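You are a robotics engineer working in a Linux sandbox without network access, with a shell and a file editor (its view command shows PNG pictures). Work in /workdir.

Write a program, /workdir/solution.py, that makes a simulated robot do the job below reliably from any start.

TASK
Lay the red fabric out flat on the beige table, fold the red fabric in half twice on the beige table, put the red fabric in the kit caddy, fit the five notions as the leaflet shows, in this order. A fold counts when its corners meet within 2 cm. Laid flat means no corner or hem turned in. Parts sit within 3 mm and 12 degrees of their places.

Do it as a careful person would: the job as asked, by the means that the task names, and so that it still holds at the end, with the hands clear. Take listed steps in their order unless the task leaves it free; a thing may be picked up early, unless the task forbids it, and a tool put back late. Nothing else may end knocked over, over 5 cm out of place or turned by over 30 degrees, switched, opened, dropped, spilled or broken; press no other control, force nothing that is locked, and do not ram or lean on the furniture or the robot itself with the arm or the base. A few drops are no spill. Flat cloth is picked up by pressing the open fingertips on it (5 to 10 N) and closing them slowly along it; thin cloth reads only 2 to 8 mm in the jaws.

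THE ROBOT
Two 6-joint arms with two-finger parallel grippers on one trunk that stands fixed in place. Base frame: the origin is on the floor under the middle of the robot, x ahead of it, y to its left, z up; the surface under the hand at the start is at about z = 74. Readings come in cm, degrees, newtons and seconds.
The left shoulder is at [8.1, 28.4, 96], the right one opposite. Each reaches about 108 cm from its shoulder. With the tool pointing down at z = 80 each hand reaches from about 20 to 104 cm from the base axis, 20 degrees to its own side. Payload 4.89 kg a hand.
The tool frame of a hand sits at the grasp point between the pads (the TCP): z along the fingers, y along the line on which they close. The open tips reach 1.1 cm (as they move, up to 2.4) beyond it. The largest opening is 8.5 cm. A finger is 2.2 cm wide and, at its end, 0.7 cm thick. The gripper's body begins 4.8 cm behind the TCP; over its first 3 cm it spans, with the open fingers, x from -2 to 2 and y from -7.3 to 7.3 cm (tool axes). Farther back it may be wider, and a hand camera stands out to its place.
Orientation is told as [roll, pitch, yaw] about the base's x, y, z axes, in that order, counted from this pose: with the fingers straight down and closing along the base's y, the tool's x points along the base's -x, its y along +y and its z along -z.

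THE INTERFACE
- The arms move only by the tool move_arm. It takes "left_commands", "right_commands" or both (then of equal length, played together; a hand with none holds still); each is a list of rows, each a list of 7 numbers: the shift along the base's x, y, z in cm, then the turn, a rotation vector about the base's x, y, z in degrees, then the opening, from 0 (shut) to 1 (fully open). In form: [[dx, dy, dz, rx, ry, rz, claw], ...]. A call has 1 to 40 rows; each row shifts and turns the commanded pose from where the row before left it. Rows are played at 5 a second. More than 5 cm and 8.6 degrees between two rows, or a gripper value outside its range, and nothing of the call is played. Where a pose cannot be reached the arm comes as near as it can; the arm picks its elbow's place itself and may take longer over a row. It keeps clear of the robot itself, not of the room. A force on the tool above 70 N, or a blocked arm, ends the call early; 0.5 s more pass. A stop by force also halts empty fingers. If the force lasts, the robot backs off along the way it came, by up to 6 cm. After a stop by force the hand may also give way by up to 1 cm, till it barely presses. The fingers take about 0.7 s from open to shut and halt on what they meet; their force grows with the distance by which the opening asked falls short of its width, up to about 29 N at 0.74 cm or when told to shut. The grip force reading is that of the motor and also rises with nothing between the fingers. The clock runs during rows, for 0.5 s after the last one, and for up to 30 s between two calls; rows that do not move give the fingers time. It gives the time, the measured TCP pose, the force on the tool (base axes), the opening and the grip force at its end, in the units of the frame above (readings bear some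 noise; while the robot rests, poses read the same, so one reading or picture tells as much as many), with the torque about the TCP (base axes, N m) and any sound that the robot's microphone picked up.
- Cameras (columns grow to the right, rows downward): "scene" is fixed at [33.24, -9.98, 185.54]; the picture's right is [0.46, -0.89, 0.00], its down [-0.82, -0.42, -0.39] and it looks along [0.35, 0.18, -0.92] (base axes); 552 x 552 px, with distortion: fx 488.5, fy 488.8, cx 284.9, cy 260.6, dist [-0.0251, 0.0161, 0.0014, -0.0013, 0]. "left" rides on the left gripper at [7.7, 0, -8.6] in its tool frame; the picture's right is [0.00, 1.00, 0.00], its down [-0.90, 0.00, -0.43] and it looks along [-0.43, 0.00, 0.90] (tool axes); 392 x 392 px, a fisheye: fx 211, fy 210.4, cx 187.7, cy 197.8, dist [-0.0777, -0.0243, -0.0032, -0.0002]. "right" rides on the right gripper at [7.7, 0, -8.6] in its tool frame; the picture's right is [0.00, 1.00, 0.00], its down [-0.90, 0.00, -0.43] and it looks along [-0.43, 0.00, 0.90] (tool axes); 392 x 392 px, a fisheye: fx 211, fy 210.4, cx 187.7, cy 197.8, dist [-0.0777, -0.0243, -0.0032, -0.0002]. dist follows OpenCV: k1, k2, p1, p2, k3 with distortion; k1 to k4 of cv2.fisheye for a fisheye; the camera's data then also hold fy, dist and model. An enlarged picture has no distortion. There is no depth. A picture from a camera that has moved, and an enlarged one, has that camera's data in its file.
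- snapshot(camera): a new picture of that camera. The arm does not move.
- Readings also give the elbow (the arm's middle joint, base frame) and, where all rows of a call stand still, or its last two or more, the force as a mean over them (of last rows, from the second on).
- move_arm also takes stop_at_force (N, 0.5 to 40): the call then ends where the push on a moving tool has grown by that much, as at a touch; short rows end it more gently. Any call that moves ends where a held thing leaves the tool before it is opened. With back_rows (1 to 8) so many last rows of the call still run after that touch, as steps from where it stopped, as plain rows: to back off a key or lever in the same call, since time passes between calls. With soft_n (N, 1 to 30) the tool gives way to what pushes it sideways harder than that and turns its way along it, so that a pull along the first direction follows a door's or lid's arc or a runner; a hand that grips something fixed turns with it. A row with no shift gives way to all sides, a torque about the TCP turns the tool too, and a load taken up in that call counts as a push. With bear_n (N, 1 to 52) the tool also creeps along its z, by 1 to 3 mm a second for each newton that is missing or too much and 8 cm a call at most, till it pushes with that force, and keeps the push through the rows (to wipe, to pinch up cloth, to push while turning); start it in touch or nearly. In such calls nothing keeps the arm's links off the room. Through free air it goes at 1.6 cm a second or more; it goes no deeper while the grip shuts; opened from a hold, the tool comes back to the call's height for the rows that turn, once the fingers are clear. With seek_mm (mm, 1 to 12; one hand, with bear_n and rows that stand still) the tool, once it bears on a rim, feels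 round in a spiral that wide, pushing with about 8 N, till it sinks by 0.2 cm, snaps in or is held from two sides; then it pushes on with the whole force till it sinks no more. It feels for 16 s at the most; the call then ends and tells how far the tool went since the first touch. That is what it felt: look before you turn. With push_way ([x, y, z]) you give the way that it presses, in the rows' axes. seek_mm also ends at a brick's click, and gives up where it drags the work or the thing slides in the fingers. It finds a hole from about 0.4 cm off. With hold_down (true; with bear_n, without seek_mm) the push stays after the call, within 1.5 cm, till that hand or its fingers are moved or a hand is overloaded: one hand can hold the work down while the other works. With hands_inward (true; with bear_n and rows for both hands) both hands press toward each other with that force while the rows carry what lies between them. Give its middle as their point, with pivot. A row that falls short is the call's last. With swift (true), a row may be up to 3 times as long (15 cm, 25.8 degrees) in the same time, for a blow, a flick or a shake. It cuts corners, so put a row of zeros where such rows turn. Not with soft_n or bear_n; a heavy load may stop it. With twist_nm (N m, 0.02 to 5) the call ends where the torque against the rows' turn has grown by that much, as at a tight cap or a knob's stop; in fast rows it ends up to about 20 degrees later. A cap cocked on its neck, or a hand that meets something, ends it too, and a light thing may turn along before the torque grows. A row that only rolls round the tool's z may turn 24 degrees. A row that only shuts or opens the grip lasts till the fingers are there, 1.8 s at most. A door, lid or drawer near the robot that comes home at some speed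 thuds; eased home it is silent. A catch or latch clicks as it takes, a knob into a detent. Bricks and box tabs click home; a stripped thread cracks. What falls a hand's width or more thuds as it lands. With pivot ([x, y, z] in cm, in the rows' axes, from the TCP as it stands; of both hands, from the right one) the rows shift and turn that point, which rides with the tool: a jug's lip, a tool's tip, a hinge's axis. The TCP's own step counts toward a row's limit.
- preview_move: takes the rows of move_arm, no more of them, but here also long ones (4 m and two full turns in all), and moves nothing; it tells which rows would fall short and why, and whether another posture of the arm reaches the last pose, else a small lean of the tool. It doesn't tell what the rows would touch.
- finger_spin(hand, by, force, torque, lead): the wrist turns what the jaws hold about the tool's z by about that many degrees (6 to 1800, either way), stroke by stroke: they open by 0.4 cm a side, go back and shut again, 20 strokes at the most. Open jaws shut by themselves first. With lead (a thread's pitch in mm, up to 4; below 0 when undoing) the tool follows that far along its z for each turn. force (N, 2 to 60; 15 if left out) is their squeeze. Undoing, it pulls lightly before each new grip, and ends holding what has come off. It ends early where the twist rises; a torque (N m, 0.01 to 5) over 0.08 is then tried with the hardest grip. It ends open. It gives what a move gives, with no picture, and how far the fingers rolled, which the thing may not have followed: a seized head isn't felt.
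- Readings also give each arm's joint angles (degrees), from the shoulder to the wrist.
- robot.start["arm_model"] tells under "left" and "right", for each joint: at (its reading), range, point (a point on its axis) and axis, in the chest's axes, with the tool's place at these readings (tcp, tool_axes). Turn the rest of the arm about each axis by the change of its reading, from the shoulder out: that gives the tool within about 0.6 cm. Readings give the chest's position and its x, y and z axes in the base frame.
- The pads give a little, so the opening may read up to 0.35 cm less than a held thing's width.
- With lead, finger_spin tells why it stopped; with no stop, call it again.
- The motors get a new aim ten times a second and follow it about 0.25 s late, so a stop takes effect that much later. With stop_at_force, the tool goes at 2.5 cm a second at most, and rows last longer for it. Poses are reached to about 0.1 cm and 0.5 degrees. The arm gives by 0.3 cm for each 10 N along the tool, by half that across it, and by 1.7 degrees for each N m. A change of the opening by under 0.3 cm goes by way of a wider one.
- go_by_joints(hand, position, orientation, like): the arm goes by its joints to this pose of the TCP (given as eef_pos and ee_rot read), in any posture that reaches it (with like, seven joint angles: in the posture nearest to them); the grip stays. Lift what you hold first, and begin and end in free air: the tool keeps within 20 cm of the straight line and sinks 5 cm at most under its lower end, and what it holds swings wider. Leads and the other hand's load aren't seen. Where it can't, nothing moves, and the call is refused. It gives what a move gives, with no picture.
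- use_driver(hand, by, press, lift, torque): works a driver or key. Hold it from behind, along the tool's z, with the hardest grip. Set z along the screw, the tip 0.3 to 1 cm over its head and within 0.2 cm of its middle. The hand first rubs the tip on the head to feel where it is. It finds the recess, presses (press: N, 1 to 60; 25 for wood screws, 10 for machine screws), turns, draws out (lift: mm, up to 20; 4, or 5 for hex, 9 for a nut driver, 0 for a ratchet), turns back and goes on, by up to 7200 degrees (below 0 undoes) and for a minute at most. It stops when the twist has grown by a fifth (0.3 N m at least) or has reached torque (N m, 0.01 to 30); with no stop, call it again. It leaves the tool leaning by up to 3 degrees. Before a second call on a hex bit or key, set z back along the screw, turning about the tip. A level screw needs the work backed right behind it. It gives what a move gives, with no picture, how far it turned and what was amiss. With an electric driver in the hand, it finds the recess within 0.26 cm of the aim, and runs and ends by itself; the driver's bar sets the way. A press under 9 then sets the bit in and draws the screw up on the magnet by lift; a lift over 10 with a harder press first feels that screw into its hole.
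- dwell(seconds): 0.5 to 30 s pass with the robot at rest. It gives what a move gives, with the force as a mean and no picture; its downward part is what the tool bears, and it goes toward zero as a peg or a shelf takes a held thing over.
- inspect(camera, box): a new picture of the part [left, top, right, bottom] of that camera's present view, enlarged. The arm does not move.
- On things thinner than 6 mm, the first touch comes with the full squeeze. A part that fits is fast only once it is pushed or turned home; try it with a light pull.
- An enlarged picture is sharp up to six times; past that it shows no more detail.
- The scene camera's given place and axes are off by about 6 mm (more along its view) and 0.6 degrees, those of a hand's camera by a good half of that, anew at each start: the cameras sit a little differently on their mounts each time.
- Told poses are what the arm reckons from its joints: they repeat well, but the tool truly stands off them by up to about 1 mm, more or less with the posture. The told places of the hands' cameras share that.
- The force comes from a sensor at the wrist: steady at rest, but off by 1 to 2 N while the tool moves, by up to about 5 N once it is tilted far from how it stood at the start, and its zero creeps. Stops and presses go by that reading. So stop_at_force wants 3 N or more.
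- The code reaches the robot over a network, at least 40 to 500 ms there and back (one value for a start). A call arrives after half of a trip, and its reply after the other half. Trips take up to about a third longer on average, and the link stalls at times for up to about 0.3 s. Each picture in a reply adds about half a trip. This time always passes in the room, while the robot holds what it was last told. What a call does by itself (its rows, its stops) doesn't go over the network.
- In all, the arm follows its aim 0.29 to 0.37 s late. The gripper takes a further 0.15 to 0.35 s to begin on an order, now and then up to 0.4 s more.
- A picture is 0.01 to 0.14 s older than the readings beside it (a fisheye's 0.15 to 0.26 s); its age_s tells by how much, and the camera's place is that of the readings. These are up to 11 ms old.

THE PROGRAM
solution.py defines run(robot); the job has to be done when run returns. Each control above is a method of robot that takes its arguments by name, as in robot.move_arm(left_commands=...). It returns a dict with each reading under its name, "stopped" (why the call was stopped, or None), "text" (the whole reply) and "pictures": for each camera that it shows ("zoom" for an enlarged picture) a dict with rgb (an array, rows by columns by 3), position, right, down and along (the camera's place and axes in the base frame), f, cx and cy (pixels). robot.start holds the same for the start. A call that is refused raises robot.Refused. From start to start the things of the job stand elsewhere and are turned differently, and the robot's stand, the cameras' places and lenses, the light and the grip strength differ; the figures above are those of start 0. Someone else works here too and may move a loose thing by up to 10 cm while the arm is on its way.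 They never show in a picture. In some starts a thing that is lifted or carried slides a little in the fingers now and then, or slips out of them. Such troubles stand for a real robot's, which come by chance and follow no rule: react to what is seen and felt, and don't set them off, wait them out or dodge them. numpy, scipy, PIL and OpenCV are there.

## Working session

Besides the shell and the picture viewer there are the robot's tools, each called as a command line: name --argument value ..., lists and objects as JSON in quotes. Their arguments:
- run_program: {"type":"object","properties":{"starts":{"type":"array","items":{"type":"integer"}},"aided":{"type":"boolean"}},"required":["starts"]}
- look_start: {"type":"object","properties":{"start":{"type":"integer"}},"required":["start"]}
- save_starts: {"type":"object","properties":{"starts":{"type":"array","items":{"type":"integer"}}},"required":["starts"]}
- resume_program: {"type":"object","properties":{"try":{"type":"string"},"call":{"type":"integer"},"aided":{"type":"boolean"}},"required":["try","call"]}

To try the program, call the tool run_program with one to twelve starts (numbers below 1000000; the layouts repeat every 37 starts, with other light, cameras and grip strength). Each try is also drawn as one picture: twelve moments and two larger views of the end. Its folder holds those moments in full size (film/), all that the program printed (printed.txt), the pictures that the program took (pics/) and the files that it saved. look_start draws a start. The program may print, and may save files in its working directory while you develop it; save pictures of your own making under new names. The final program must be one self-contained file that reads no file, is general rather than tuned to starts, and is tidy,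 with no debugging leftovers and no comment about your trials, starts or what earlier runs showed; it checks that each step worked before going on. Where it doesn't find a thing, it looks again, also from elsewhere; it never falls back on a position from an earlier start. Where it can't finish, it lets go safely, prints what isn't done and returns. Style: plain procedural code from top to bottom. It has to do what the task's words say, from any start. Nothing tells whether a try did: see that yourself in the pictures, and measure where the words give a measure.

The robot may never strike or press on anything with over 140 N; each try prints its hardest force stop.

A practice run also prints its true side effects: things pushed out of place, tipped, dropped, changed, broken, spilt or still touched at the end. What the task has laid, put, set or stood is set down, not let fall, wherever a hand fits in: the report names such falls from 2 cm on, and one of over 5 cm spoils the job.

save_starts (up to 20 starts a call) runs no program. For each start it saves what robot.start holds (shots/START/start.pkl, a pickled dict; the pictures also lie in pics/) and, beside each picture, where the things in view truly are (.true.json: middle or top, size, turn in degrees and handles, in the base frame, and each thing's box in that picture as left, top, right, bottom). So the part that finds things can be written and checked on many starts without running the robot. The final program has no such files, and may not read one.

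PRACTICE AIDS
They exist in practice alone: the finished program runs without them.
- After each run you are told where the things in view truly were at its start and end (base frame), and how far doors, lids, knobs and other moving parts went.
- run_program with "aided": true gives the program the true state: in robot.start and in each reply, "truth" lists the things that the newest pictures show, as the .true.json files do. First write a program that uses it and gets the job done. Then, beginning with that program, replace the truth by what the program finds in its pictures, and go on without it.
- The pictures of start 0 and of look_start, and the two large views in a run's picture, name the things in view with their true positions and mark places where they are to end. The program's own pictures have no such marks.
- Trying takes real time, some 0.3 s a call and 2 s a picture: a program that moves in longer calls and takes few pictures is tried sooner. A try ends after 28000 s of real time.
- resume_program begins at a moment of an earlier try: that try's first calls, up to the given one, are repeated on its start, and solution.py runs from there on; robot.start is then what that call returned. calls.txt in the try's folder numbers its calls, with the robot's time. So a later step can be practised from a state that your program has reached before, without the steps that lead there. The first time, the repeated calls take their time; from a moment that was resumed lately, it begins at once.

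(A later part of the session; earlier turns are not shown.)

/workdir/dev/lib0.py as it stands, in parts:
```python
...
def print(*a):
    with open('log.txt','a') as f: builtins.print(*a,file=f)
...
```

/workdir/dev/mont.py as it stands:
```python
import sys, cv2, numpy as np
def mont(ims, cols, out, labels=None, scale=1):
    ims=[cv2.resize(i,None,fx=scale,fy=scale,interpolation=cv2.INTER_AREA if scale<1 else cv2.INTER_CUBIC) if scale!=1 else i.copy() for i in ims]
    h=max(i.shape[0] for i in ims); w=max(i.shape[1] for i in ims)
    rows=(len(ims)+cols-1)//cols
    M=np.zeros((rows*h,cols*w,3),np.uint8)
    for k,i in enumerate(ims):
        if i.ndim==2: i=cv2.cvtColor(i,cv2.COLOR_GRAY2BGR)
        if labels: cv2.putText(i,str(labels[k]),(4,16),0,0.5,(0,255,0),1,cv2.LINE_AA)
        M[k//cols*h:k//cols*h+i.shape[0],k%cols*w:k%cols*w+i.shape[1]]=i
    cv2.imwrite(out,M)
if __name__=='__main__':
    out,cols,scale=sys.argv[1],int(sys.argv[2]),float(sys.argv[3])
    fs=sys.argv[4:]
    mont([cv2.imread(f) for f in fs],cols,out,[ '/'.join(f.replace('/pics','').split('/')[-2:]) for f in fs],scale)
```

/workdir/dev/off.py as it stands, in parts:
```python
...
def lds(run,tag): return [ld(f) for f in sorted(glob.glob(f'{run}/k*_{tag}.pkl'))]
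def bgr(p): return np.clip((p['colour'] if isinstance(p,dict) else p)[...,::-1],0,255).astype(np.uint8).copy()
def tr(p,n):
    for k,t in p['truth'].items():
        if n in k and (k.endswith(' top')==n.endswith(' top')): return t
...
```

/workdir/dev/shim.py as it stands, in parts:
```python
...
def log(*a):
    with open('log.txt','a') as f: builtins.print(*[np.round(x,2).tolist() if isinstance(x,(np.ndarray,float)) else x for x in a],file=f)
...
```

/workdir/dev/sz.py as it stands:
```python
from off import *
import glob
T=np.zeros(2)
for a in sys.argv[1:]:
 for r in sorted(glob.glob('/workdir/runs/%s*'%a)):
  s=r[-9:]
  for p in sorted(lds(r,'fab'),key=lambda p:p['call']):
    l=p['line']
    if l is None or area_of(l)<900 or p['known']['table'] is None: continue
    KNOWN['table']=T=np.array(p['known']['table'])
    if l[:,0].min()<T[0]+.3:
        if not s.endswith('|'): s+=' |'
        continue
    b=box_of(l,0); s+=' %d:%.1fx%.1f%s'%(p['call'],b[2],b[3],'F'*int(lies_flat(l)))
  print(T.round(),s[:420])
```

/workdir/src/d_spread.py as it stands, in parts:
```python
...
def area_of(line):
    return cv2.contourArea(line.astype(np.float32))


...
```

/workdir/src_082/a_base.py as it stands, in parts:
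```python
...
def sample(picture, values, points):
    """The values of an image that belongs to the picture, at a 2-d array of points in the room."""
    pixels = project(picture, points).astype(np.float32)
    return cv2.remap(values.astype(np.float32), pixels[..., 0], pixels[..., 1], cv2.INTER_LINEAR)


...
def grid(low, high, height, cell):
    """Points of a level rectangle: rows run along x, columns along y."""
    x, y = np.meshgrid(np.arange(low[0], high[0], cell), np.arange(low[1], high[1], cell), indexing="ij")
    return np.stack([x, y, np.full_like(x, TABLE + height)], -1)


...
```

run_program --starts '[20,21,22,23,24,26,28,29,30,31,127,156]' --aided true

```text
start 20: the program ran to its end; ended at 617 s after 261 calls; force stops 0; side effects: kit fabric is still touched; picture: runs/083_start20/film.png
truly, at the start (base frame, cm): red fabric middle [55.2, -18.9, 76.2], its own corners [[63.0, -24.6, 74.1], [63.0, -8.6, 77.0], [58.2, -21.0, 79.0], [46.9, -27.3, 74.1]], 21% lying open; beige table top [81.5, 17.0, 74.0], turned 90.0 degrees; kit caddy top [70.3, 20.0, 75.1], turned -90.0 degrees; fabric glue pen middle [41.9, 38.6, 75.0], turned -1.0 degrees; round tape measure middle [45.8, 25.8, 75.4], turned -90.0 degrees; brass thimble middle [59.0, 0.4, 75.1], turned 86.0 degrees; pincushion middle [51.4, -7.4, 76.0], turned 140.0 degrees; chalk liner middle [45.8, 17.0, 77.3], turned 114.0 degrees; black class mat middle [61.0, 20.0, 74.1], turned -90.0 degrees; kit caddy middle [66.2, 20.0, 76.0], turned -90.0 degrees
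truly, at the end (base frame, cm): red fabric middle [60.7, -26.2, 74.9], its own corners [[67.0, -53.2, 74.8], [46.4, -13.8, 75.4], [67.5, -0.7, 79.9], [45.6, -37.4, 74.3]], 55% lying open; beige table top [81.5, 17.0, 74.0], turned 90.0 degrees; kit caddy top [70.3, 20.0, 75.1], turned -90.0 degrees; fabric glue pen middle [41.9, 38.6, 75.0], turned -1.0 degrees; round tape measure middle [45.8, 25.8, 75.4], turned -90.0 degrees; brass thimble middle [60.5, 40.1, 75.1], turned 85.0 degrees; pincushion middle [54.1, -6.9, 76.0], turned 139.0 degrees; chalk liner middle [45.8, 17.0, 77.3], turned 114.0 degrees; kit caddy middle [66.2, 20.0, 76.0], turned -90.0 degrees; black class mat middle [61.0, 20.0, 74.1], turned -90.0 degrees; leaflet middle [95.5, -4.1, 87.3], turned -96.0 degrees
EXC

start 21: the program ran to its end; ended at 694 s after 338 calls; force stops 0; side effects: kit fabric is still touched; picture: runs/083_start21/film.png
truly, at the start (base frame, cm): red fabric middle [62.3, -6.4, 76.4], its own corners [[69.4, -11.3, 74.1], [65.4, 5.0, 75.5], [62.1, -10.0, 78.4], [60.3, -21.4, 74.1]], 19% lying open; beige table top [86.5, 32.0, 74.0], turned 90.0 degrees; kit caddy top [75.3, 35.0, 75.1], turned -90.0 degrees; fabric glue pen middle [56.8, 68.3, 77.6], turned 37.0 degrees; round tape measure middle [46.5, 34.7, 75.4], turned -25.0 degrees; brass thimble middle [45.5, 27.5, 75.4], turned -174.0 degrees; pincushion middle [57.2, 9.3, 76.0], turned -14.0 degrees; chalk liner middle [52.9, 17.4, 77.0], turned -66.0 degrees; black class mat middle [66.0, 35.0, 74.1], turned -90.0 degrees; kit caddy middle [71.2, 35.0, 76.0], turned -90.0 degrees
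truly, at the end (base frame, cm): red fabric middle [75.7, 35.5, 75.7], its own corners [[68.8, 26.4, 79.1], [68.5, 26.3, 77.6], [69.0, 26.2, 77.5], [68.5, 26.9, 79.1]], 25% lying open; beige table top [86.5, 32.0, 74.0], turned 90.0 degrees; kit caddy top [75.4, 35.0, 75.1], turned -90.0 degrees; fabric glue pen middle [56.8, 68.3, 77.6], turned 37.0 degrees; round tape measure middle [46.5, 34.7, 75.4], turned -25.0 degrees; pincushion middle [50.6, 40.8, 76.3], turned -14.0 degrees; chalk liner middle [52.7, 25.0, 77.3], turned -66.0 degrees; kit caddy middle [71.2, 35.0, 76.0], turned -90.0 degrees; black class mat middle [66.0, 35.0, 74.1], turned -90.0 degrees; leaflet middle [101.3, 12.5, 87.3], turned -82.0 degrees
EXC

start 22: the program ran to its end; ended at 664 s after 343 calls; force stops 0; side effects: kit fabric is still touched; picture: runs/083_start22/film.png
truly, at the start (base frame, cm): red fabric middle [66.3, -5.8, 76.3], its own corners [[72.5, -11.8, 74.5], [66.4, 3.4, 74.5], [66.1, -8.3, 77.8], [61.2, -21.2, 74.1]], 19% lying open; beige table top [86.5, 32.0, 74.0], turned 90.0 degrees; kit caddy top [75.3, 35.0, 75.1], turned -90.0 degrees; fabric glue pen middle [53.3, 63.5, 77.6], turned -51.0 degrees; round tape measure middle [51.3, 45.2, 75.4], turned 47.0 degrees; brass thimble middle [54.1, 37.8, 75.4], turned 140.0 degrees; pincushion middle [51.4, 8.8, 76.0], turned -26.0 degrees; chalk liner middle [48.4, 54.2, 77.0], turned 28.0 degrees; black class mat middle [66.0, 35.0, 74.1], turned -90.0 degrees; kit caddy middle [71.2, 35.0, 76.0], turned -90.0 degrees
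truly, at the end (base frame, cm): red fabric middle [63.7, -12.4, 105.8], its own corners [[67.7, -18.9, 115.0], [57.8, -7.6, 89.8], [63.8, -17.6, 83.9], [67.8, -18.5, 100.8]], 10% lying open; beige table top [86.5, 32.0, 74.0], turned 90.0 degrees; kit caddy top [75.3, 35.0, 75.1], turned -90.0 degrees; fabric glue pen middle [53.3, 63.5, 77.6], turned -51.0 degrees; round tape measure middle [51.3, 45.2, 75.4], turned 47.0 degrees; brass thimble middle [54.1, 37.8, 75.4], turned 140.0 degrees; pincushion middle [50.5, 25.0, 76.3], turned -26.0 degrees; chalk liner middle [48.4, 54.2, 77.0], turned 28.0 degrees
EXC

start 23: the program ran to its end; ended at 614 s after 325 calls; force stops 0; side effects: none; picture: runs/083_start23/film.png
truly, at the start (base frame, cm): red fabric middle [73.8, -3.6, 76.3], its own corners [[79.4, -9.2, 75.4], [71.8, 7.5, 74.8], [75.6, -7.5, 79.2], [71.4, -19.8, 74.1]], 18% lying open; beige table top [96.5, 32.0, 74.0], turned 90.0 degrees; kit caddy top [85.3, 35.0, 75.1], turned -90.0 degrees; fabric glue pen middle [56.8, 48.5, 77.9], turned -90.0 degrees; round tape measure middle [62.0, 40.0, 75.4], turned 148.0 degrees; brass thimble middle [77.9, 55.6, 75.1], turned 72.0 degrees; pincushion middle [60.8, 27.9, 76.3], turned -90.0 degrees; chalk liner middle [64.3, 0.9, 77.0], turned -151.0 degrees; black class mat middle [76.0, 35.0, 74.1], turned -90.0 degrees; kit caddy middle [81.2, 35.0, 76.0], turned -90.0 degrees
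truly, at the end (base frame, cm): red fabric middle [85.8, 34.6, 75.5], its own corners [[77.5, 25.9, 75.3], [78.0, 24.0, 75.1], [78.4, 24.5, 75.3], [78.3, 24.5, 76.1]], 26% lying open; beige table top [96.5, 32.0, 74.0], turned 90.0 degrees; kit caddy top [85.4, 35.0, 75.1], turned -90.0 degrees; fabric glue pen middle [56.8, 48.5, 77.9], turned -90.0 degrees; round tape measure middle [62.0, 40.0, 75.4], turned 148.0 degrees; brass thimble middle [77.9, 55.6, 75.1], turned 72.0 degrees; pincushion middle [60.8, 27.9, 76.3], turned -90.0 degrees; chalk liner middle [63.7, 55.1, 77.0], turned -136.0 degrees; kit caddy middle [81.2, 35.0, 76.0], turned -90.0 degrees; black class mat middle [76.0, 35.0, 74.1], turned -90.0 degrees; leaflet middle [114.9, 16.5, 87.3], turned -84.0 degrees

start 24: the program ran to its end; ended at 616 s after 312 calls; force stops 0; side effects: kit fabric is still touched; picture: runs/083_start24/film.png
truly, at the start (base frame, cm): red fabric middle [59.9, -18.8, 76.4], its own corners [[67.9, -21.5, 76.1], [56.1, -4.4, 74.8], [66.9, -20.2, 76.8], [61.0, -31.7, 74.1]], 19% lying open; beige table top [86.5, 27.0, 74.0], turned 90.0 degrees; kit caddy top [75.3, 30.0, 75.1], turned -90.0 degrees; fabric glue pen middle [49.9, 19.5, 77.9], turned -87.0 degrees; round tape measure middle [55.0, 58.6, 75.1], turned -151.0 degrees; brass thimble middle [44.6, 32.2, 75.4], turned -41.0 degrees; pincushion middle [50.1, 8.2, 76.0], turned 29.0 degrees; chalk liner middle [50.2, 26.0, 77.3], turned -166.0 degrees; black class mat middle [66.0, 30.0, 74.1], turned -90.0 degrees; kit caddy middle [71.2, 30.0, 76.0], turned -90.0 degrees
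truly, at the end (base frame, cm): red fabric middle [63.7, -23.6, 74.3], its own corners [[70.9, -46.4, 74.7], [70.9, -0.8, 74.1], [70.7, -1.0, 74.5], [70.7, -45.6, 74.9]], 51% lying open; beige table top [86.5, 27.0, 74.0], turned 90.0 degrees; kit caddy top [75.3, 30.0, 75.1], turned -90.0 degrees; fabric glue pen middle [49.9, 19.5, 77.9], turned -87.0 degrees; round tape measure middle [55.0, 58.6, 75.1], turned -151.0 degrees; brass thimble middle [44.6, 32.2, 75.4], turned -41.0 degrees; pincushion middle [50.6, 35.9, 76.3], turned 30.0 degrees; chalk liner middle [50.2, 26.0, 77.3], turned -166.0 degrees; black class mat middle [66.0, 30.0, 74.1], turned -90.0 degrees; kit caddy middle [71.2, 30.0, 76.0], turned -90.0 degrees
EXC

start 26: the program ran to its end; ended at 683 s after 328 calls; force stops 0; side effects: kit fabric is still touched; picture: runs/083_start26/film.png
truly, at the start (base frame, cm): red fabric middle [85.2, -16.7, 75.9], its own corners [[92.2, -22.4, 74.5], [87.3, -2.5, 74.1], [90.6, -12.9, 78.7], [78.9, -32.0, 74.1]], 23% lying open; beige table top [101.5, 22.0, 74.0], turned 90.0 degrees; kit caddy top [90.3, 25.0, 75.1], turned -90.0 degrees; fabric glue pen middle [61.1, 47.2, 77.6], turned -33.0 degrees; round tape measure middle [70.4, 48.6, 75.1], turned -65.0 degrees; brass thimble middle [64.3, 29.1, 75.4], turned 83.0 degrees; pincushion middle [68.7, 0.0, 76.0], turned 60.0 degrees; chalk liner middle [62.2, 43.2, 74.7], turned 178.0 degrees; black class mat middle [81.0, 25.0, 74.1], turned -90.0 degrees; kit caddy middle [86.2, 25.0, 76.0], turned -90.0 degrees
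truly, at the end (base frame, cm): red fabric middle [78.5, -16.6, 74.6], its own corners [[85.0, -6.0, 76.9], [85.2, -6.1, 74.3], [85.9, -5.5, 74.1], [84.7, -7.0, 76.9]], 26% lying open; beige table top [101.5, 22.0, 74.0], turned 90.0 degrees; kit caddy top [90.3, 25.0, 75.1], turned -90.0 degrees; fabric glue pen middle [61.1, 47.2, 77.6], turned -33.0 degrees; round tape measure middle [70.4, 48.6, 75.1], turned -65.0 degrees; brass thimble middle [64.3, 29.1, 75.4], turned 83.0 degrees; pincushion middle [65.5, 14.9, 76.3], turned 60.0 degrees; chalk liner middle [62.2, 43.2, 74.7], turned 178.0 degrees; black class mat middle [81.0, 25.0, 74.1], turned -90.0 degrees; kit caddy middle [86.2, 25.0, 76.0], turned -90.0 degrees; leaflet middle [117.9, 6.1, 87.3], turned -86.0 degrees
EXC

start 28: the program ran to its end; ended at 647 s after 285 calls; force stops 0; side effects: kit fabric is still touched; picture: runs/083_start28/film.png
truly, at the start (base frame, cm): red fabric middle [59.3, -16.8, 76.3], its own corners [[64.8, -22.2, 75.9], [58.8, -7.2, 75.9], [59.0, -20.3, 78.3], [58.1, -32.8, 74.2]], 19% lying open; beige table top [81.5, 22.0, 74.0], turned 90.0 degrees; kit caddy top [70.3, 25.0, 75.1], turned -90.0 degrees; fabric glue pen middle [40.4, 16.6, 77.9], turned 151.0 degrees; round tape measure middle [45.8, 39.3, 75.4], turned -76.0 degrees; brass thimble middle [40.7, 5.9, 75.1], turned 52.0 degrees; pincushion middle [41.9, 27.2, 76.3], turned -118.0 degrees; chalk liner middle [47.6, 26.1, 77.3], turned 102.0 degrees; kit caddy middle [66.2, 25.0, 76.0], turned -90.0 degrees; black class mat middle [61.0, 25.0, 74.1], turned -90.0 degrees; leaflet middle [97.4, 6.5, 87.3], turned -83.0 degrees
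truly, at the end (base frame, cm): red fabric middle [60.5, -22.3, 74.7], its own corners [[67.5, -47.3, 77.7], [46.5, -8.5, 74.9], [65.9, 4.2, 74.1], [45.5, -36.4, 74.1]], 58% lying open; kit caddy top [70.3, 25.0, 75.1], turned -90.0 degrees; fabric glue pen middle [40.4, 16.6, 77.9], turned 151.0 degrees; brass thimble middle [47.5, 15.1, 75.4], turned 52.0 degrees; chalk liner middle [47.6, 26.1, 77.3], turned 102.0 degrees; kit caddy middle [66.2, 25.0, 76.0], turned -90.0 degrees; black class mat middle [61.0, 25.0, 74.1], turned -90.0 degrees; leaflet middle [97.4, 6.5, 87.3], turned -83.0 degrees
EXC

start 29: the program ran to its end; ended at 689 s after 361 calls; force stops 0; side effects: none; picture: runs/083_start29/film.png
truly, at the start (base frame, cm): red fabric middle [63.3, -1.8, 76.0], its own corners [[70.3, -7.6, 74.6], [66.0, 8.9, 74.8], [57.5, -5.7, 76.1], [59.2, -16.5, 74.1]], 22% lying open; beige table top [86.5, 37.0, 74.0], turned 90.0 degrees; kit caddy top [75.3, 40.0, 75.1], turned -90.0 degrees; fabric glue pen middle [49.1, 62.6, 77.6], turned -32.0 degrees; round tape measure middle [57.6, 63.4, 75.1], turned 126.0 degrees; brass thimble middle [51.4, 19.3, 75.1], turned 107.0 degrees; pincushion middle [69.9, 18.7, 76.0], turned 70.0 degrees; chalk liner middle [57.2, 11.2, 77.0], turned -118.0 degrees; black class mat middle [66.0, 40.0, 74.1], turned -90.0 degrees; kit caddy middle [71.2, 40.0, 76.0], turned -90.0 degrees
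truly, at the end (base frame, cm): red fabric middle [75.6, 40.1, 75.5], its own corners [[68.3, 29.6, 75.5], [68.3, 29.1, 75.2], [68.3, 29.4, 75.3], [68.8, 29.4, 75.4]], 26% lying open; beige table top [86.5, 37.0, 74.0], turned 90.0 degrees; kit caddy top [75.4, 40.0, 75.1], turned -90.0 degrees; fabric glue pen middle [49.1, 62.6, 77.6], turned -32.0 degrees; round tape measure middle [57.6, 63.4, 75.1], turned 126.0 degrees; brass thimble middle [50.5, 46.0, 75.4], turned 113.0 degrees; pincushion middle [50.7, 38.0, 76.3], turned 71.0 degrees; chalk liner middle [52.5, 29.9, 77.3], turned -119.0 degrees; kit caddy middle [71.2, 40.0, 76.0], turned -90.0 degrees; black class mat middle [66.0, 40.0, 74.1], turned -90.0 degrees; leaflet middle [102.9, 18.0, 87.3], turned -102.0 degrees

start 30: the program ran to its end; ended at 617 s after 328 calls; force stops 0; side effects: none; picture: runs/083_start30/film.png
truly, at the start (base frame, cm): red fabric middle [61.5, -1.6, 76.1], its own corners [[69.3, -6.0, 74.1], [60.0, 9.2, 74.9], [61.5, -6.3, 79.3], [62.9, -17.6, 74.1]], 21% lying open; beige table top [86.5, 37.0, 74.0], turned 90.0 degrees; kit caddy top [75.3, 40.0, 75.1], turned -90.0 degrees; fabric glue pen middle [46.9, 31.4, 77.9], turned 39.0 degrees; round tape measure middle [47.3, 46.1, 75.4], turned -169.0 degrees; brass thimble middle [53.3, 63.0, 75.1], turned -157.0 degrees; pincushion middle [60.8, 19.5, 76.0], turned -113.0 degrees; chalk liner middle [58.8, 73.8, 77.0], turned 167.0 degrees; kit caddy middle [71.2, 40.0, 76.0], turned -90.0 degrees; black class mat middle [66.0, 40.0, 74.1], turned -90.0 degrees
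truly, at the end (base frame, cm): red fabric middle [75.7, 40.8, 75.5], its own corners [[68.1, 30.2, 75.3], [68.4, 29.9, 75.1], [68.5, 30.4, 75.3], [70.2, 31.4, 75.6]], 26% lying open; beige table top [86.5, 37.0, 74.0], turned 90.0 degrees; kit caddy top [75.4, 40.0, 75.1], turned -90.0 degrees; fabric glue pen middle [46.9, 31.4, 77.9], turned 39.0 degrees; round tape measure middle [47.3, 46.1, 75.4], turned -169.0 degrees; brass thimble middle [53.3, 63.0, 75.1], turned -157.0 degrees; pincushion middle [50.6, 38.0, 76.3], turned -112.0 degrees; chalk liner middle [58.8, 73.8, 77.0], turned 167.0 degrees; kit caddy middle [71.2, 40.0, 76.0], turned -90.0 degrees; black class mat middle [66.0, 40.0, 74.1], turned -90.0 degrees; leaflet middle [100.6, 16.4, 87.3], turned -88.0 degrees

start 31: the program ran to its end; ended at 728 s after 332 calls; force stops 0; side effects: none; picture: runs/083_start31/film.png
truly, at the start (base frame, cm): red fabric middle [60.7, -23.5, 76.0], its own corners [[67.7, -27.2, 74.2], [68.1, -12.4, 76.5], [62.8, -25.8, 79.7], [56.1, -37.5, 74.1]], 21% lying open; beige table top [86.5, 17.0, 74.0], turned 90.0 degrees; kit caddy top [75.3, 20.0, 75.1], turned -90.0 degrees; fabric glue pen middle [53.8, 31.0, 77.9], turned -157.0 degrees; round tape measure middle [50.8, 42.7, 75.1], turned -54.0 degrees; brass thimble middle [68.8, 0.0, 75.1], turned 106.0 degrees; pincushion middle [52.2, 23.1, 76.3], turned -103.0 degrees; chalk liner middle [48.9, 1.6, 77.0], turned -77.0 degrees; black class mat middle [66.0, 20.0, 74.1], turned -90.0 degrees; kit caddy middle [71.2, 20.0, 76.0], turned -90.0 degrees
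truly, at the end (base frame, cm): red fabric middle [52.6, -12.8, 74.4], its own corners [[41.5, -5.4, 74.1], [42.4, -5.7, 74.0], [42.0, -5.6, 73.6], [41.7, -5.5, 74.3]], 26% lying open; beige table top [86.5, 17.0, 74.0], turned 90.0 degrees; kit caddy top [75.3, 20.0, 75.1], turned -90.0 degrees; fabric glue pen middle [53.8, 31.0, 77.9], turned -157.0 degrees; round tape measure middle [50.8, 42.7, 75.1], turned -54.0 degrees; brass thimble middle [52.6, 10.0, 75.4], turned 113.0 degrees; pincushion middle [52.2, 23.1, 76.3], turned -103.0 degrees; chalk liner middle [48.5, 14.1, 77.3], turned -78.0 degrees; black class mat middle [66.0, 20.0, 74.1], turned -90.0 degrees; kit caddy middle [71.2, 20.0, 76.0], turned -90.0 degrees
EXC

start 127: the program ran to its end; ended at 688 s after 354 calls; force stops 0; side effects: kit fabric is still touched; picture: runs/083_start127/film.png
truly, at the start (base frame, cm): red fabric middle [83.6, -15.5, 76.2], its own corners [[88.9, -21.0, 76.0], [85.4, -6.0, 74.6], [80.5, -19.4, 79.1], [75.9, -30.0, 74.1]], 20% lying open; beige table top [101.5, 22.0, 74.0], turned 90.0 degrees; kit caddy top [90.3, 25.0, 75.1], turned -90.0 degrees; fabric glue pen middle [68.6, 48.8, 77.6], turned 111.0 degrees; round tape measure middle [65.0, 9.2, 75.3], turned -61.0 degrees; brass thimble middle [65.1, 40.6, 75.3], turned 125.0 degrees; pincushion middle [65.8, 17.9, 76.3], turned -90.0 degrees; chalk liner middle [78.6, -1.6, 77.0], turned -139.0 degrees; black class mat middle [81.0, 25.0, 74.1], turned -90.0 degrees
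truly, at the end (base frame, cm): red fabric middle [67.8, -7.5, 74.5], its own corners [[56.9, -0.2, 76.1], [57.9, -0.2, 75.5], [57.6, -0.1, 75.4], [57.3, 0.0, 76.4]], 25% lying open; beige table top [101.5, 22.0, 74.0], turned 90.0 degrees; kit caddy top [90.3, 25.0, 75.1], turned -90.0 degrees; fabric glue pen middle [68.6, 48.8, 77.6], turned 111.0 degrees; round tape measure middle [63.5, 31.0, 75.4], turned -59.0 degrees; brass thimble middle [65.1, 40.6, 75.3], turned 125.0 degrees; pincushion middle [65.8, 17.9, 76.3], turned -90.0 degrees; chalk liner middle [67.7, 25.1, 77.3], turned -139.0 degrees; black class mat middle [81.0, 25.0, 74.1], turned -90.0 degrees; kit caddy middle [86.2, 25.0, 76.0], turned -90.0 degrees
Spreading the fabric anew, as the hanging fabric wasn't seen.
EXC

start 156: the program ran to its end; ended at 583 s after 323 calls; force stops 0; side effects: none; picture: runs/083_start156/film.png
truly, at the start (base frame, cm): red fabric middle [64.7, -17.1, 76.2], its own corners [[71.7, -20.7, 76.1], [62.6, -6.5, 75.9], [66.2, -20.0, 78.2], [62.7, -33.9, 74.1]], 20% lying open; beige table top [86.5, 27.0, 74.0], turned 90.0 degrees; kit caddy top [75.3, 30.0, 75.1], turned -90.0 degrees; fabric glue pen middle [57.6, 51.7, 77.6], turned 114.0 degrees; round tape measure middle [50.8, 35.8, 75.4], turned -90.0 degrees; brass thimble middle [52.3, 49.6, 75.1], turned 129.0 degrees; pincushion middle [48.6, 20.6, 76.3], turned -22.0 degrees; chalk liner middle [45.7, 44.4, 77.3], turned 100.0 degrees; kit caddy middle [71.2, 30.0, 76.0], turned -90.0 degrees; black class mat middle [66.0, 30.0, 74.1], turned -90.0 degrees
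truly, at the end (base frame, cm): red fabric middle [75.3, 30.5, 75.7], its own corners [[67.9, 20.7, 75.6], [68.2, 19.7, 75.1], [68.5, 20.1, 75.3], [68.7, 19.5, 75.6]], 25% lying open; beige table top [86.5, 27.0, 74.0], turned 90.0 degrees; kit caddy top [75.4, 30.0, 75.1], turned -90.0 degrees; fabric glue pen middle [57.6, 51.7, 77.6], turned 114.0 degrees; round tape measure middle [50.8, 35.8, 75.4], turned -90.0 degrees; brass thimble middle [52.3, 49.6, 75.1], turned 129.0 degrees; pincushion middle [48.6, 20.6, 76.3], turned -22.0 degrees; chalk liner middle [45.7, 44.4, 77.3], turned 100.0 degrees; kit caddy middle [71.2, 30.0, 76.0], turned -90.0 degrees; black class mat middle [66.0, 30.0, 74.1], turned -90.0 degrees; leaflet middle [101.1, 11.4, 87.3], turned -90.0 degrees
```

```bash
cd /workdir; python3 dev/sm.py 083 | cut -c1-330; python3 dev/st.py 083; cd dev; python3 sz.py 083 | cut -c1-250
```

```text
127:PpPCD49CD49XPPH43
     FLAT@475 S d0.0[0.2,0.1] d-0.0[-0.0,-0.5] [-0.6,-0.2][0.98,[0.0,-0.3]] [-0.5,0.2][0.98,[-0.0,0.0]]S [-0.1,-0.8][0.99,[0.0,-0.3]] real1255
156:PCD49CD49-PH42
     FLAT@328 S d-0.5[-0.6,0.2] d-0.3[-0.4,0.3] [-1.0,-0.4][0.97,[-0.4,-0.8]] [-1.1,0.2][0.98,[-0.5,0.4]]S [-0.0,-1.1][0.99,[-0.4,-1.1]]S [0.2,0.8][0.98,[0.6,0.9]] real1133
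20:PCD47CD49-PH42UPPH0CD49- real1257
21:PCD49CD49XPPH41
     FLAT@448 S d-0.9[-0.8,0.3] d0.2[0.1,-0.1] [-0.2,-0.4][0.97,[0.2,-0.5]] [-0.9,-0.0][0.98,[-0.2,0.2]]S [-0.2,-0.8][0.99,[-0.2,-0.3]]S real1273
22:PCD49CD49-PH43UU
     FLAT@383 S d-0.0[-0.2,0.1] d0.1[-0.1,0.6] [-0.3,-0.7][0.95,[0.2,-1.0]] [-1.3,0.0][0.99,[-2.4,1.3]]S [0.2,-1.0][0.97,[-0.0,-1.3]]S [-0.4,0.9][0.98,[-0.2,1.4]] REJP real1262
23:PCD49CD49-PH41
     FLAT@363 S d-0.0[-0.0,-0.0] d-0.5[-0.5,-0.3] [-1.1,-0.0][0.98,[-0.4,-0.6]] [-0.5,0.4][0.97,[-0.3,0.4]]S [-0.1,-0.5][0.99,[-0.2,-0.6]]S [-0.1,1.0][0.91,[-0.0,1.7]] real1167
24:PCD49CD49-PH40CD49XPPH39
     FLAT@498 S d-0.3[-0.3,0.1] d-0.3[-0.3,-0.2] [-1.0,-0.5][0.98,[-0.4,-0.4]] [-0.8,0.7][0.96,[-0.2,0.9]]S real1256
26:PcCD49-PH32CD49XPPH40
     FLAT@505 S d-0.0[0.0,0.1] d0.1[-0.4,0.0] [-1.2,-0.3][0.94,[-0.6,-0.3]] [-0.7,0.5][0.97,[-0.1,0.7]]S real1265
28:PCD49CD49XPPH40
     FLAT@415 S d-1.4[-1.4,0.8] d0.1[0.1,0.4] [-0.5,-0.9][0.9,[-0.3,-1.3]] REJPCD49CD49 real1254
29:PCD49CD49-PH43
     FLAT@430 S d0.1[0.0,0.3] d-0.2[-0.2,-0.3] [-0.5,-0.4][0.97,[-0.0,-0.6]] [-0.7,0.1][0.98,[-0.4,0.4]]S [-0.2,-0.4][0.99,[-0.2,-0.4]]S [0.1,0.4][0.99,[-0.0,0.3]] real1222
30:PCD49CD49-PH41
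     FLAT@361 S d0.1[-0.0,-0.1] d-0.5[-0.6,-0.2] [-0.7,-0.6][0.96,[-0.1,-0.9]] [-1.0,0.5][0.92,[-1.7,2.3]]S [-0.2,-0.3][0.99,[-0.5,-0.1]]S [0.1,0.4][0.98,[0.2,0.3]] real1160
31:pPCD49CD49-PH41
     FLAT@488 S d-0.0[0.0,0.1] d-0.1[-0.0,-0.2] [-0.8,-0.3][0.96,[-0.0,-0.6]] [-0.5,0.3][0.98,[0.2,0.1]]S [-0.3,-0.6][0.99,[-0.0,-0.4]] real1251
083:127 F1 L-0.2,-0.4 R-0.2, 0.4 > L-0.2,-0.3 R-0.1, 0.1 |F2 1.1> -0.2,-0.3 -0.3, 0.8  0.1, 0.5 =1.1 |turn 1.1
083:156 F1 L-0.2,-1.0 R-0.4, 0.0 > L-0.2,-0.9 R-0.3, 0.1 |F2 1.7> -0.3,-0.6 -0.5, 1.1  0.1, 0.0 =1.7 |turn 1.8 |tray 1.4> -0.3,-0.4 -0.5, 0.2  0.3,-1.0 =1.4
083:21  F1 L-0.4,-0.7 R-0.5, 0.4 > L 0.6,-0.4 R-0.5, 0.2 |F2 1.5>  0.7,-0.3  0.0, 1.0  0.4, 0.6 =1.5 |turn 1.5
083:22  F1 L 0.2,-0.9 R-1.6, 0.8 > L 0.2,-1.0 R-2.3, 1.2 |F2 2.3>  0.1,-0.8 -1.3, 0.9  0.4,-0.4 =2.3 |turn 2.3 |tray 2.4>  0.2,-0.6  0.0,-0.1  1.7,-1.4 =2.4
083:23  F1 L-0.5,-0.3 R 0.0, 0.8 > L-0.5,-0.3 R-0.1, 0.6 |F2 0.9> -0.7,-0.2 -0.8, 0.4 -0.4, 0.3 =0.9 |turn 0.9 |tray 2.5> -0.4,-0.5 -0.3,-0.5  0.5,-1.9 =2.0
083:24  F1 L-0.2,-0.3 R 0.0, 1.0 > L-0.2,-0.2 R-0.1, 1.0
083:26  F1 L-0.7,-0.7 R 0.0, 0.6 > L-0.7,-0.6 R 0.2, 0.4
083:28  F1 L 0.1,-1.5 R-0.2, 0.2 > L-0.2,-0.3 R-0.1, 0.3
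083:29  F1 L-0.1,-0.5 R-0.3, 0.7 > L-0.2,-0.5 R-0.3, 0.7 |F2 1.2> -0.2,-0.4 -0.8, 0.6 -0.3, 0.6 =1.2 |turn 1.3 |tray 0.8>  0.0,-0.3 -0.5,-0.3  0.0,-0.5 =0.6
083:30  F1 L 0.1,-0.8 R-1.3, 2.5 > L 0.1,-0.8 R-1.6, 2.4 |F2 2.4> -0.1,-0.7 -2.1,-0.8 -0.2, 0.6 =2.4 |turn 2.4 |tray 2.3> -0.1,-0.5 -1.8,-1.5  0.3,-0.3 =2.4
083:31  F1 L-0.1,-0.7 R 0.1, 0.3 > L-0.1,-0.7 R 0.2, 0.3 |F2 0.9>  0.0,-0.5  0.2, 0.4  0.2, 0.2 =0.9 |turn 1.0
[ 59. -50.] _start127 | 217:29.1x45.1F 236:29.2x45.1F |
[ 43. -45.] _start156 | 151:29.5x45.6F 155:29.1x45.1F 173:29.6x45.7F |
[ 39. -55.] 3_start20 | 182:29.2x44.5 204:29.2x44.5 216:28.8x44.6 220:28.8x44.3
[ 44. -40.] 3_start21 | 190:29.0x45.2F 209:29.0x45.2F |
[ 44. -40.] 3_start22 | 165:29.3x45.5 189:29.5x45.4F |
[ 54. -40.] 3_start23 | 170:29.3x45.4F 189:29.4x45.4F |
[ 43. -45.] 3_start24 | 221:29.4x45.0F 240:29.4x45.0F |
[ 59. -50.] 3_start26 155:29.3x51.3 166:28.0x50.4 | 210:29.4x45.4F 216:29.4x45.3F 234:29.6x45.6F |
[ 39. -50.] 3_start28 | 174:29.3x45.2F 193:29.3x45.3F |
[ 44. -35.] 3_start29 | 196:29.3x45.5F 215:29.2x45.5F |
[ 44. -35.] 3_start30 | 166:29.2x45.4F 185:29.2x45.4F |
[ 44. -55.] 3_start31 | 192:29.1x45.2F 211:29.1x45.2F |
```

```bash
cd /workdir/dev && cat > cv_.py <<'E'
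from off import *
import glob
# right near corner before fold 1, and right far corner afterwards
ims=[];lab=[]
for a in sys.argv[1:]:
  r=glob.glob('/workdir/runs/%s'%a)[0]; P=[p for p in sorted(lds(r,'fab'),key=lambda p:p['call']) if p['line'] is not None and p['known']['table'] is not None]
  A=[area_of(p['line']) for p in P]; i=[k for k in range(1,len(P)) if 600<A[k]<760 and A[k-1]>1200][0]
  C=np.array(tr(P[i-1],'red fabric')['own_corners']); nr=(C[:,0]+C[:,1]).argmin()
  for p in P[i-3:i+2]:
    C=np.array(tr(p,'red fabric')['own_corners']); c=C[nr,:2]; pts=grid(c-(6,4),c+(6,8),0.3,0.05); im=bgr(sample(p,p['rgb'],pts))
    for q in C: cv2.circle(im,(int((q[1]-c[1]+4)*20),int((q[0]-c[0]+6)*20)),2,(0,255,0),-1)
    ims.append(im); lab.append('%s #%d z%.1f'%(r[-3:],p['call'],C[nr,2]-74))
mont(ims,5,'/workdir/v/a.png',lab)
E
python3 cv_.py 083_start22 083_start30 076_start153 083_start29; grep -h "TRUE mid" ../runs/083_start{22,30,29,31}/log.txt | cut -c1-110 | awk 'NR%2'; grep -A14 "scoop.*'left'.*'right'" ../runs/083_start30/log.txt | grep "#.* t=" | cut -c1-200
```

```text
TRUE mid [[71.6, -33.8, 74.8], [71.0, 11.3, 74.1], [58.3, 10.0, 87.5], [59.4, -33.1, 84.4]] 30:15.5 21:18.5 32
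TRUE mid [[70.8, -29.8, 74.2], [71.0, 15.8, 74.1], [58.2, 15.1, 87.8], [58.9, -26.3, 85.1]] 30:16.5 21:18.8 32
TRUE mid [[71.2, -29.8, 74.1], [70.9, 15.9, 74.1], [58.2, 15.1, 87.6], [58.9, -29.0, 86.9]] 30:17.8 21:18.6 32
TRUE mid [[58.1, -43.6, 87.8], [58.2, 0.3, 87.4], [71.0, 1.3, 74.1], [71.0, -44.4, 74.1]] 30:18.8 21:18.5 32:4
  #210 t=407 l18 [58.21, 12.47, 87.36] [6.3, 15.2, -88.6] F[-0.1, 0.0, -0.4] o0.16 r18 [58.72, -25.86, 87.21] [-8.1, 45.0, 84.5] F[-0.5, 0.0, 0.1] o0.16
  #215 t=411 l13 [69.44, 12.32, 77.21] [-20.5, 14.1, -94.9] F[1.3, -0.7, 0.0] o0.16 r13 [69.03, -25.84, 77.07] [27.0, 41.6, 108.3] F[-0.1, 0.0, 1.8] o0.16
  #216 t=413 l4 [69.44, 12.33, 77.2] [-20.9, 13.7, -95.0] F[1.6, -1.5, -0.6] o2.08 r4 [69.08, -25.92, 77.06] [27.0, 41.6, 108.3] F[0.3, -0.1, 0.4] o2.08
  #217 t=416 l10 [73.47, 12.39, 82.91] [-20.8, 13.7, -95.0] F[1.4, -1.6, -0.9] o2.08 r10 [73.08, -25.86, 82.8] [26.9, 41.6, 108.3] F[-0.1, -0.1, -0.4] o2.08
  #218 t=420 l17 [55.62, 42.96, 103.95] [-0.1, 0.3, 0.2] F[0.9, 0.9, -0.8] o8.48 r17 [73.1, -25.84, 89.99] [27.0, 41.6, 108.3] F[0.2, 0.4, 0.4] o2.08
  #220 t=425 r21 [65.73, -8.92, 104.02] [0.1, 0.1, 0.2] F[0.2, -0.4, 0.4] o8.48
  #222 t=428 r9 [55.47, -43.06, 103.97] [0.2, 0.0, 0.2] F[-0.2, -0.1, 0.3] o8.48
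  #223 t=432 l14 [68.46, 12.97, 77.76] [-0.2, 0.1, -45.3] F[-0.3, 0.8, -0.2] o0.00
  #224 t=434 l9 [68.52, 12.97, 76.61] [-0.1, 0.1, -45.3] F[-0.1, 0.2, 0.5] o0.00 stopped in row 7 (left hand): the force on the tool changed by as much as was asked; the commanded pose now lies on the
```

View /workdir/v/a.png

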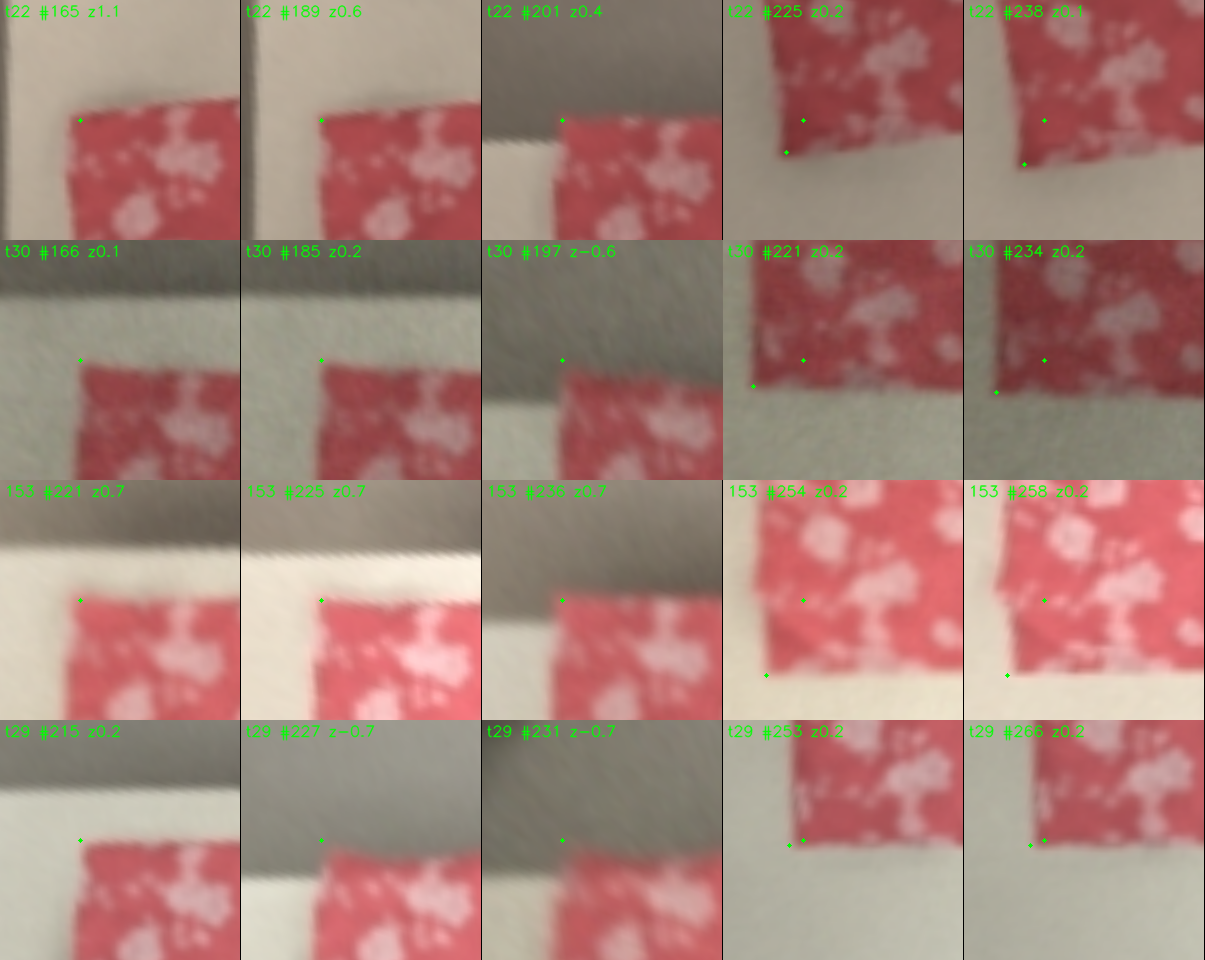

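```bash
cd /workdir && cat > dev/md.py <<'E'
import glob,re,sys,numpy as np
np.set_printoptions(precision=1,suppress=True,linewidth=220)
for p in sys.argv[1:]:
  for fn in sorted(glob.glob('/workdir/runs/%s*/log.txt'%p)):
    L=open(fn).read().split('\n')
    cs=lambda l:np.array(eval(re.search(r'\[\[.*\]\]',l).group(0)))
    for i,l in enumerate(L):
        if l.startswith('> scoop') and "'left'" in l and "'right'" in l and 'True' in l:
          try:
            B=cs([x for x in L[:i] if x.startswith('TRUE look')][-1]); o=np.argsort(-B[:,0]); FL,FR=sorted(o[:2],key=lambda i:-B[i,1]); NL,NR=sorted(o[2:],key=lambda i:-B[i,1])
            v=[eval(x) for x in re.findall(r'\[[^\]]*\]',L[i-1])]; M=[x for x in L[i:i+8] if x.startswith('TRUE mid')]; A=[cs(x) for x in L[i:] if x.startswith('TRUE look')][0]
            s=fn.split('/')[3].replace('_start',':').ljust(8)
            for n,f,k in((NL,FL,1),(NR,FR,4)):
                s+=' | roll%4.0f z0 %4.1f in %.1f midz %4.1f res %4.1f,%4.1f'%(v[k][1],B[n,2]-74,abs(B[n,1]-v[k-1][1]),cs(M[0])[n,2]-87 if M else 9.9,*(A[n]-A[f])[:2])
            print(s)
          except IndexError: pass
E
python3 dev/md.py 055 072 074 076 083
```

```text
055:74   | roll  11 z0 -0.3 in 3.2 midz  9.9 res -0.5,-0.5 | roll  23 z0 -0.8 in 4.0 midz  9.9 res  0.0, 0.3
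055:76   | roll   0 z0 -0.3 in 3.1 midz  9.9 res  0.3,-0.5 | roll  -0 z0  0.2 in 3.7 midz  9.9 res -0.1, 0.0
055:77   | roll   0 z0 -0.1 in 3.2 midz  9.9 res -1.1, 0.0 | roll  34 z0 -1.1 in 3.7 midz  9.9 res  0.5, 0.8
055:78   | roll   0 z0 -0.3 in 3.0 midz  9.9 res  0.3,-0.3 | roll  30 z0 -1.1 in 3.8 midz  9.9 res  0.2, 0.4
055:79   | roll  -0 z0 -0.5 in 3.2 midz  9.9 res -0.4,-0.5 | roll  -0 z0 -1.1 in 3.2 midz  9.9 res -0.8, 0.4
055:82   | roll   0 z0 -0.4 in 3.1 midz  9.9 res  0.3,-0.5 | roll  34 z0 -0.3 in 4.2 midz  9.9 res  0.4, 0.1
055:83   | roll  -0 z0 -0.5 in 3.1 midz  9.9 res -0.3, 0.2 | roll  38 z0 -0.7 in 3.4 midz  9.9 res  2.2, 1.4
055:83   | roll   0 z0 -0.6 in 2.9 midz  9.9 res -0.5,-0.6 | roll  38 z0 -1.1 in 4.0 midz  9.9 res  0.1, 0.2
055:85   | roll   0 z0 -0.1 in 2.9 midz  9.9 res  0.3,-0.1 | roll  11 z0 -0.9 in 3.5 midz  9.9 res -0.2, 0.3
055:86   | roll   0 z0  0.2 in 3.1 midz  9.9 res  0.1, 0.0 | roll  21 z0 -0.7 in 3.7 midz  9.9 res  0.1, 0.8
055:87   | roll  -0 z0 -0.3 in 3.4 midz  9.9 res -0.7,-0.1 | roll  38 z0  0.5 in 3.5 midz  9.9 res  0.2, 0.9
055:89   | roll  -0 z0 -0.4 in 2.9 midz  9.9 res -0.8,-0.5 | roll  20 z0 -0.3 in 3.8 midz  9.9 res -0.5, 1.7
055:90   | roll -21 z0  1.2 in 2.3 midz  9.9 res -0.2,-0.1 | roll   0 z0 -0.1 in 3.1 midz  9.9 res -1.1, 0.5
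072:120  | roll  -0 z0 -0.3 in 2.8 midz  0.6 res -0.4,-0.9 | roll  30 z0 -0.8 in 4.0 midz -0.6 res -1.1, 2.9
072:124  | roll   0 z0 -0.2 in 3.1 midz  0.7 res  0.1,-0.7 | roll  30 z0  0.4 in 3.8 midz  0.0 res -0.4, 0.7
072:126  | roll   0 z0 -0.2 in 3.6 midz -0.2 res -0.8,-0.2 | roll  21 z0 -0.6 in 3.2 midz  0.8 res -0.1, 0.6
072:128  | roll -10 z0  0.5 in 2.2 midz  0.2 res -0.3,-0.8 | roll  10 z0 -0.3 in 4.2 midz -0.9 res -0.9,-0.2
072:128  | roll -11 z0 -0.3 in 2.6 midz  0.1 res -0.3,-0.4 | roll  11 z0 -1.3 in 3.8 midz  0.2 res -0.4, 0.1
072:130  | roll  -0 z0 -0.2 in 3.2 midz  0.7 res -0.2,-0.4 | roll  23 z0 -0.4 in 3.5 midz -0.1 res -0.3, 1.4
072:149  | roll   0 z0  0.6 in 2.6 midz  0.4 res -0.5,-1.3 | roll  30 z0 -0.6 in 3.6 midz -0.3 res -0.9, 0.1
072:149  | roll  10 z0  1.0 in 2.8 midz  0.3 res -0.3,-0.8 | roll  30 z0 -0.8 in 3.2 midz -0.9 res -1.1, 0.9
072:150  | roll   0 z0  1.3 in 2.7 midz  0.6 res  0.1,-0.9 | roll  10 z0 -1.1 in 3.6 midz -0.1 res -0.1, 1.0
072:151  | roll  -0 z0 -0.5 in 2.8 midz  0.6 res  0.2,-0.5 | roll  23 z0 -0.6 in 3.3 midz  0.9 res  0.3, 0.7
072:152  | roll  -0 z0 -0.7 in 3.4 midz  0.8 res  0.1,-0.2 | roll  21 z0 -0.8 in 3.9 midz  0.5 res -0.1, 0.8
072:154  | roll  10 z0  0.0 in 3.3 midz  0.6 res  0.1,-0.9 | roll  23 z0 -0.7 in 4.1 midz  0.3 res -0.1,-0.2
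074:121  | roll   0 z0 -0.4 in 3.1 midz  1.1 res -0.1,-0.4 | roll  20 z0  0.1 in 3.9 midz  0.4 res -0.4, 0.3
074:128  | roll -11 z0 -0.1 in 3.0 midz  0.1 res -0.6,-0.2 | roll  11 z0 -0.5 in 3.2 midz -0.3 res -0.6, 0.5
074:130  | roll   0 z0 -0.2 in 3.4 midz  0.4 res -0.3, 0.2 | roll  23 z0 -1.2 in 3.9 midz -0.8 res -0.1, 0.5
074:150  | roll  -0 z0 -0.2 in 3.5 midz  0.1 res -0.2,-0.2 | roll  10 z0  0.1 in 3.4 midz  0.2 res -0.2, 0.3
074:152  | roll  -0 z0 -0.1 in 3.5 midz  0.2 res -0.3,-0.6 | roll  21 z0  0.1 in 3.8 midz  0.3 res -0.6, 0.9
074:153  | roll  -0 z0 -0.1 in 3.2 midz -0.3 res -0.5,-0.4 | roll  -0 z0 -0.3 in 2.9 midz -0.3 res -0.1, 0.3
074:156  | roll  -0 z0 -0.2 in 2.5 midz  0.2 res  0.0,-0.6 | roll  23 z0  1.0 in 3.3 midz  0.2 res -0.6, 0.1
076:120  | roll  -0 z0 -0.7 in 2.7 midz  0.8 res -0.1,-0.5 | roll  30 z0 -0.9 in 4.1 midz -2.2 res -0.6, 0.3
076:122  | roll  -0 z0  0.9 in 3.1 midz  0.3 res  0.2,-0.7 | roll  10 z0 -0.7 in 3.6 midz  0.0 res -0.2,-0.1
076:123  | roll   0 z0 -1.2 in 3.4 midz  0.3 res  0.1,-0.2 | roll  21 z0 -0.1 in 3.5 midz  0.6 res  0.1, 0.6
076:125  | roll -11 z0 -0.1 in 3.0 midz  0.2 res -0.3,-0.6 | roll  10 z0 -0.4 in 3.4 midz  0.4 res  0.3, 0.3
076:128  | roll -10 z0 -1.2 in 3.1 midz -2.2 res -0.7,-0.7 | roll  10 z0 -0.5 in 3.5 midz  0.7 res -0.2, 0.8
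076:129  | roll   0 z0 -0.3 in 3.0 midz  0.3 res -0.4,-0.2 | roll  21 z0 -0.5 in 3.8 midz  0.4 res  0.0, 0.8
076:149  | roll  -0 z0 -0.3 in 2.9 midz  0.3 res -0.7,-0.8 | roll  30 z0 -0.3 in 3.6 midz  0.1 res -0.3, 0.3
076:150  | roll  -0 z0 -1.0 in 3.2 midz  0.2 res  0.0,-0.7 | roll  11 z0  0.2 in 3.3 midz  0.0 res -0.1, 0.6
076:152  | roll  -0 z0 -0.1 in 3.4 midz -0.8 res -1.0,-0.5 | roll  20 z0 -0.4 in 3.2 midz  0.6 res  0.4, 0.7
076:153  | roll   0 z0 -0.2 in 3.0 midz  0.1 res -0.6,-0.7 | roll  -0 z0  0.7 in 2.9 midz -3.8 res -3.8, 1.8
083:127  | roll -21 z0  0.5 in 2.9 midz  0.0 res -0.2,-0.4 | roll   0 z0 -0.2 in 3.4 midz  0.2 res -0.2, 0.4
083:156  | roll   0 z0 -0.9 in 2.8 midz  0.7 res -0.2,-1.0 | roll  23 z0  0.5 in 3.9 midz  0.0 res -0.4, 0.0
083:21   | roll  11 z0 -1.7 in 3.3 midz -1.6 res -0.4,-0.7 | roll  23 z0 -0.4 in 3.7 midz  0.6 res -0.5, 0.4
083:22   | roll  10 z0 -0.3 in 3.0 midz  0.5 res  0.2,-0.9 | roll  30 z0  0.4 in 3.7 midz -2.6 res -1.6, 0.8
083:23   | roll  -0 z0 -0.3 in 3.3 midz  0.1 res -0.5,-0.3 | roll   0 z0  0.9 in 2.7 midz  0.5 res  0.0, 0.8
083:24   | roll   0 z0 -0.6 in 3.0 midz  0.2 res -0.2,-0.3 | roll  23 z0  0.0 in 3.5 midz  0.5 res  0.0, 1.0
083:26   | roll -20 z0 -0.3 in 2.9 midz  0.0 res -0.7,-0.7 | roll  -0 z0  0.0 in 3.0 midz  0.5 res  0.0, 0.6
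083:28   | roll  -0 z0 -0.5 in 3.2 midz  0.7 res  0.1,-1.5 | roll  33 z0 -0.2 in 3.1 midz  0.6 res -0.2, 0.2
083:29   | roll  11 z0 -1.1 in 3.2 midz  0.6 res -0.1,-0.5 | roll  21 z0 -0.7 in 3.6 midz -0.1 res -0.3, 0.7
083:30   | roll  10 z0 -0.5 in 3.2 midz  0.8 res  0.1,-0.8 | roll  30 z0 -0.6 in 3.8 midz -1.9 res -1.3, 2.5
083:31   | roll  -0 z0 -0.2 in 3.0 midz  0.4 res -0.1,-0.7 | roll  34 z0 -0.4 in 3.9 midz  0.8 res  0.1, 0.3
```

```bash
cd /workdir/dev && python3 - <<'E'
from off import *
ims=[];lab=[]
for r in ('083_start22','083_start30','076_start153','083_start29'):
    p=sorted(lds('/workdir/runs/'+r,'mid'),key=lambda p:p['call'])[1]
    ims.append(cv2.resize(bgr(p['rgb'][170:330,110:270]),(380,380),interpolation=cv2.INTER_CUBIC)); lab.append(r)
for r,cs in (('083_start20',(182,204)),('083_start28',(229,242))):
  for p in sorted(lds('/workdir/runs/'+r,'fab'),key=lambda p:p['call']):
    if min(abs(p['call']-c) for c in cs)<3:
        m=p['line'].mean(0); ims.append(bgr(sample(p,p['rgb'],grid(m-26.6,m+26.55,0.3,0.14)))[:380,:380]); lab.append(r+' %d'%p['call'])
mont(ims,4,'/workdir/v/a.png',lab)
E
```

```text
(no output)
```

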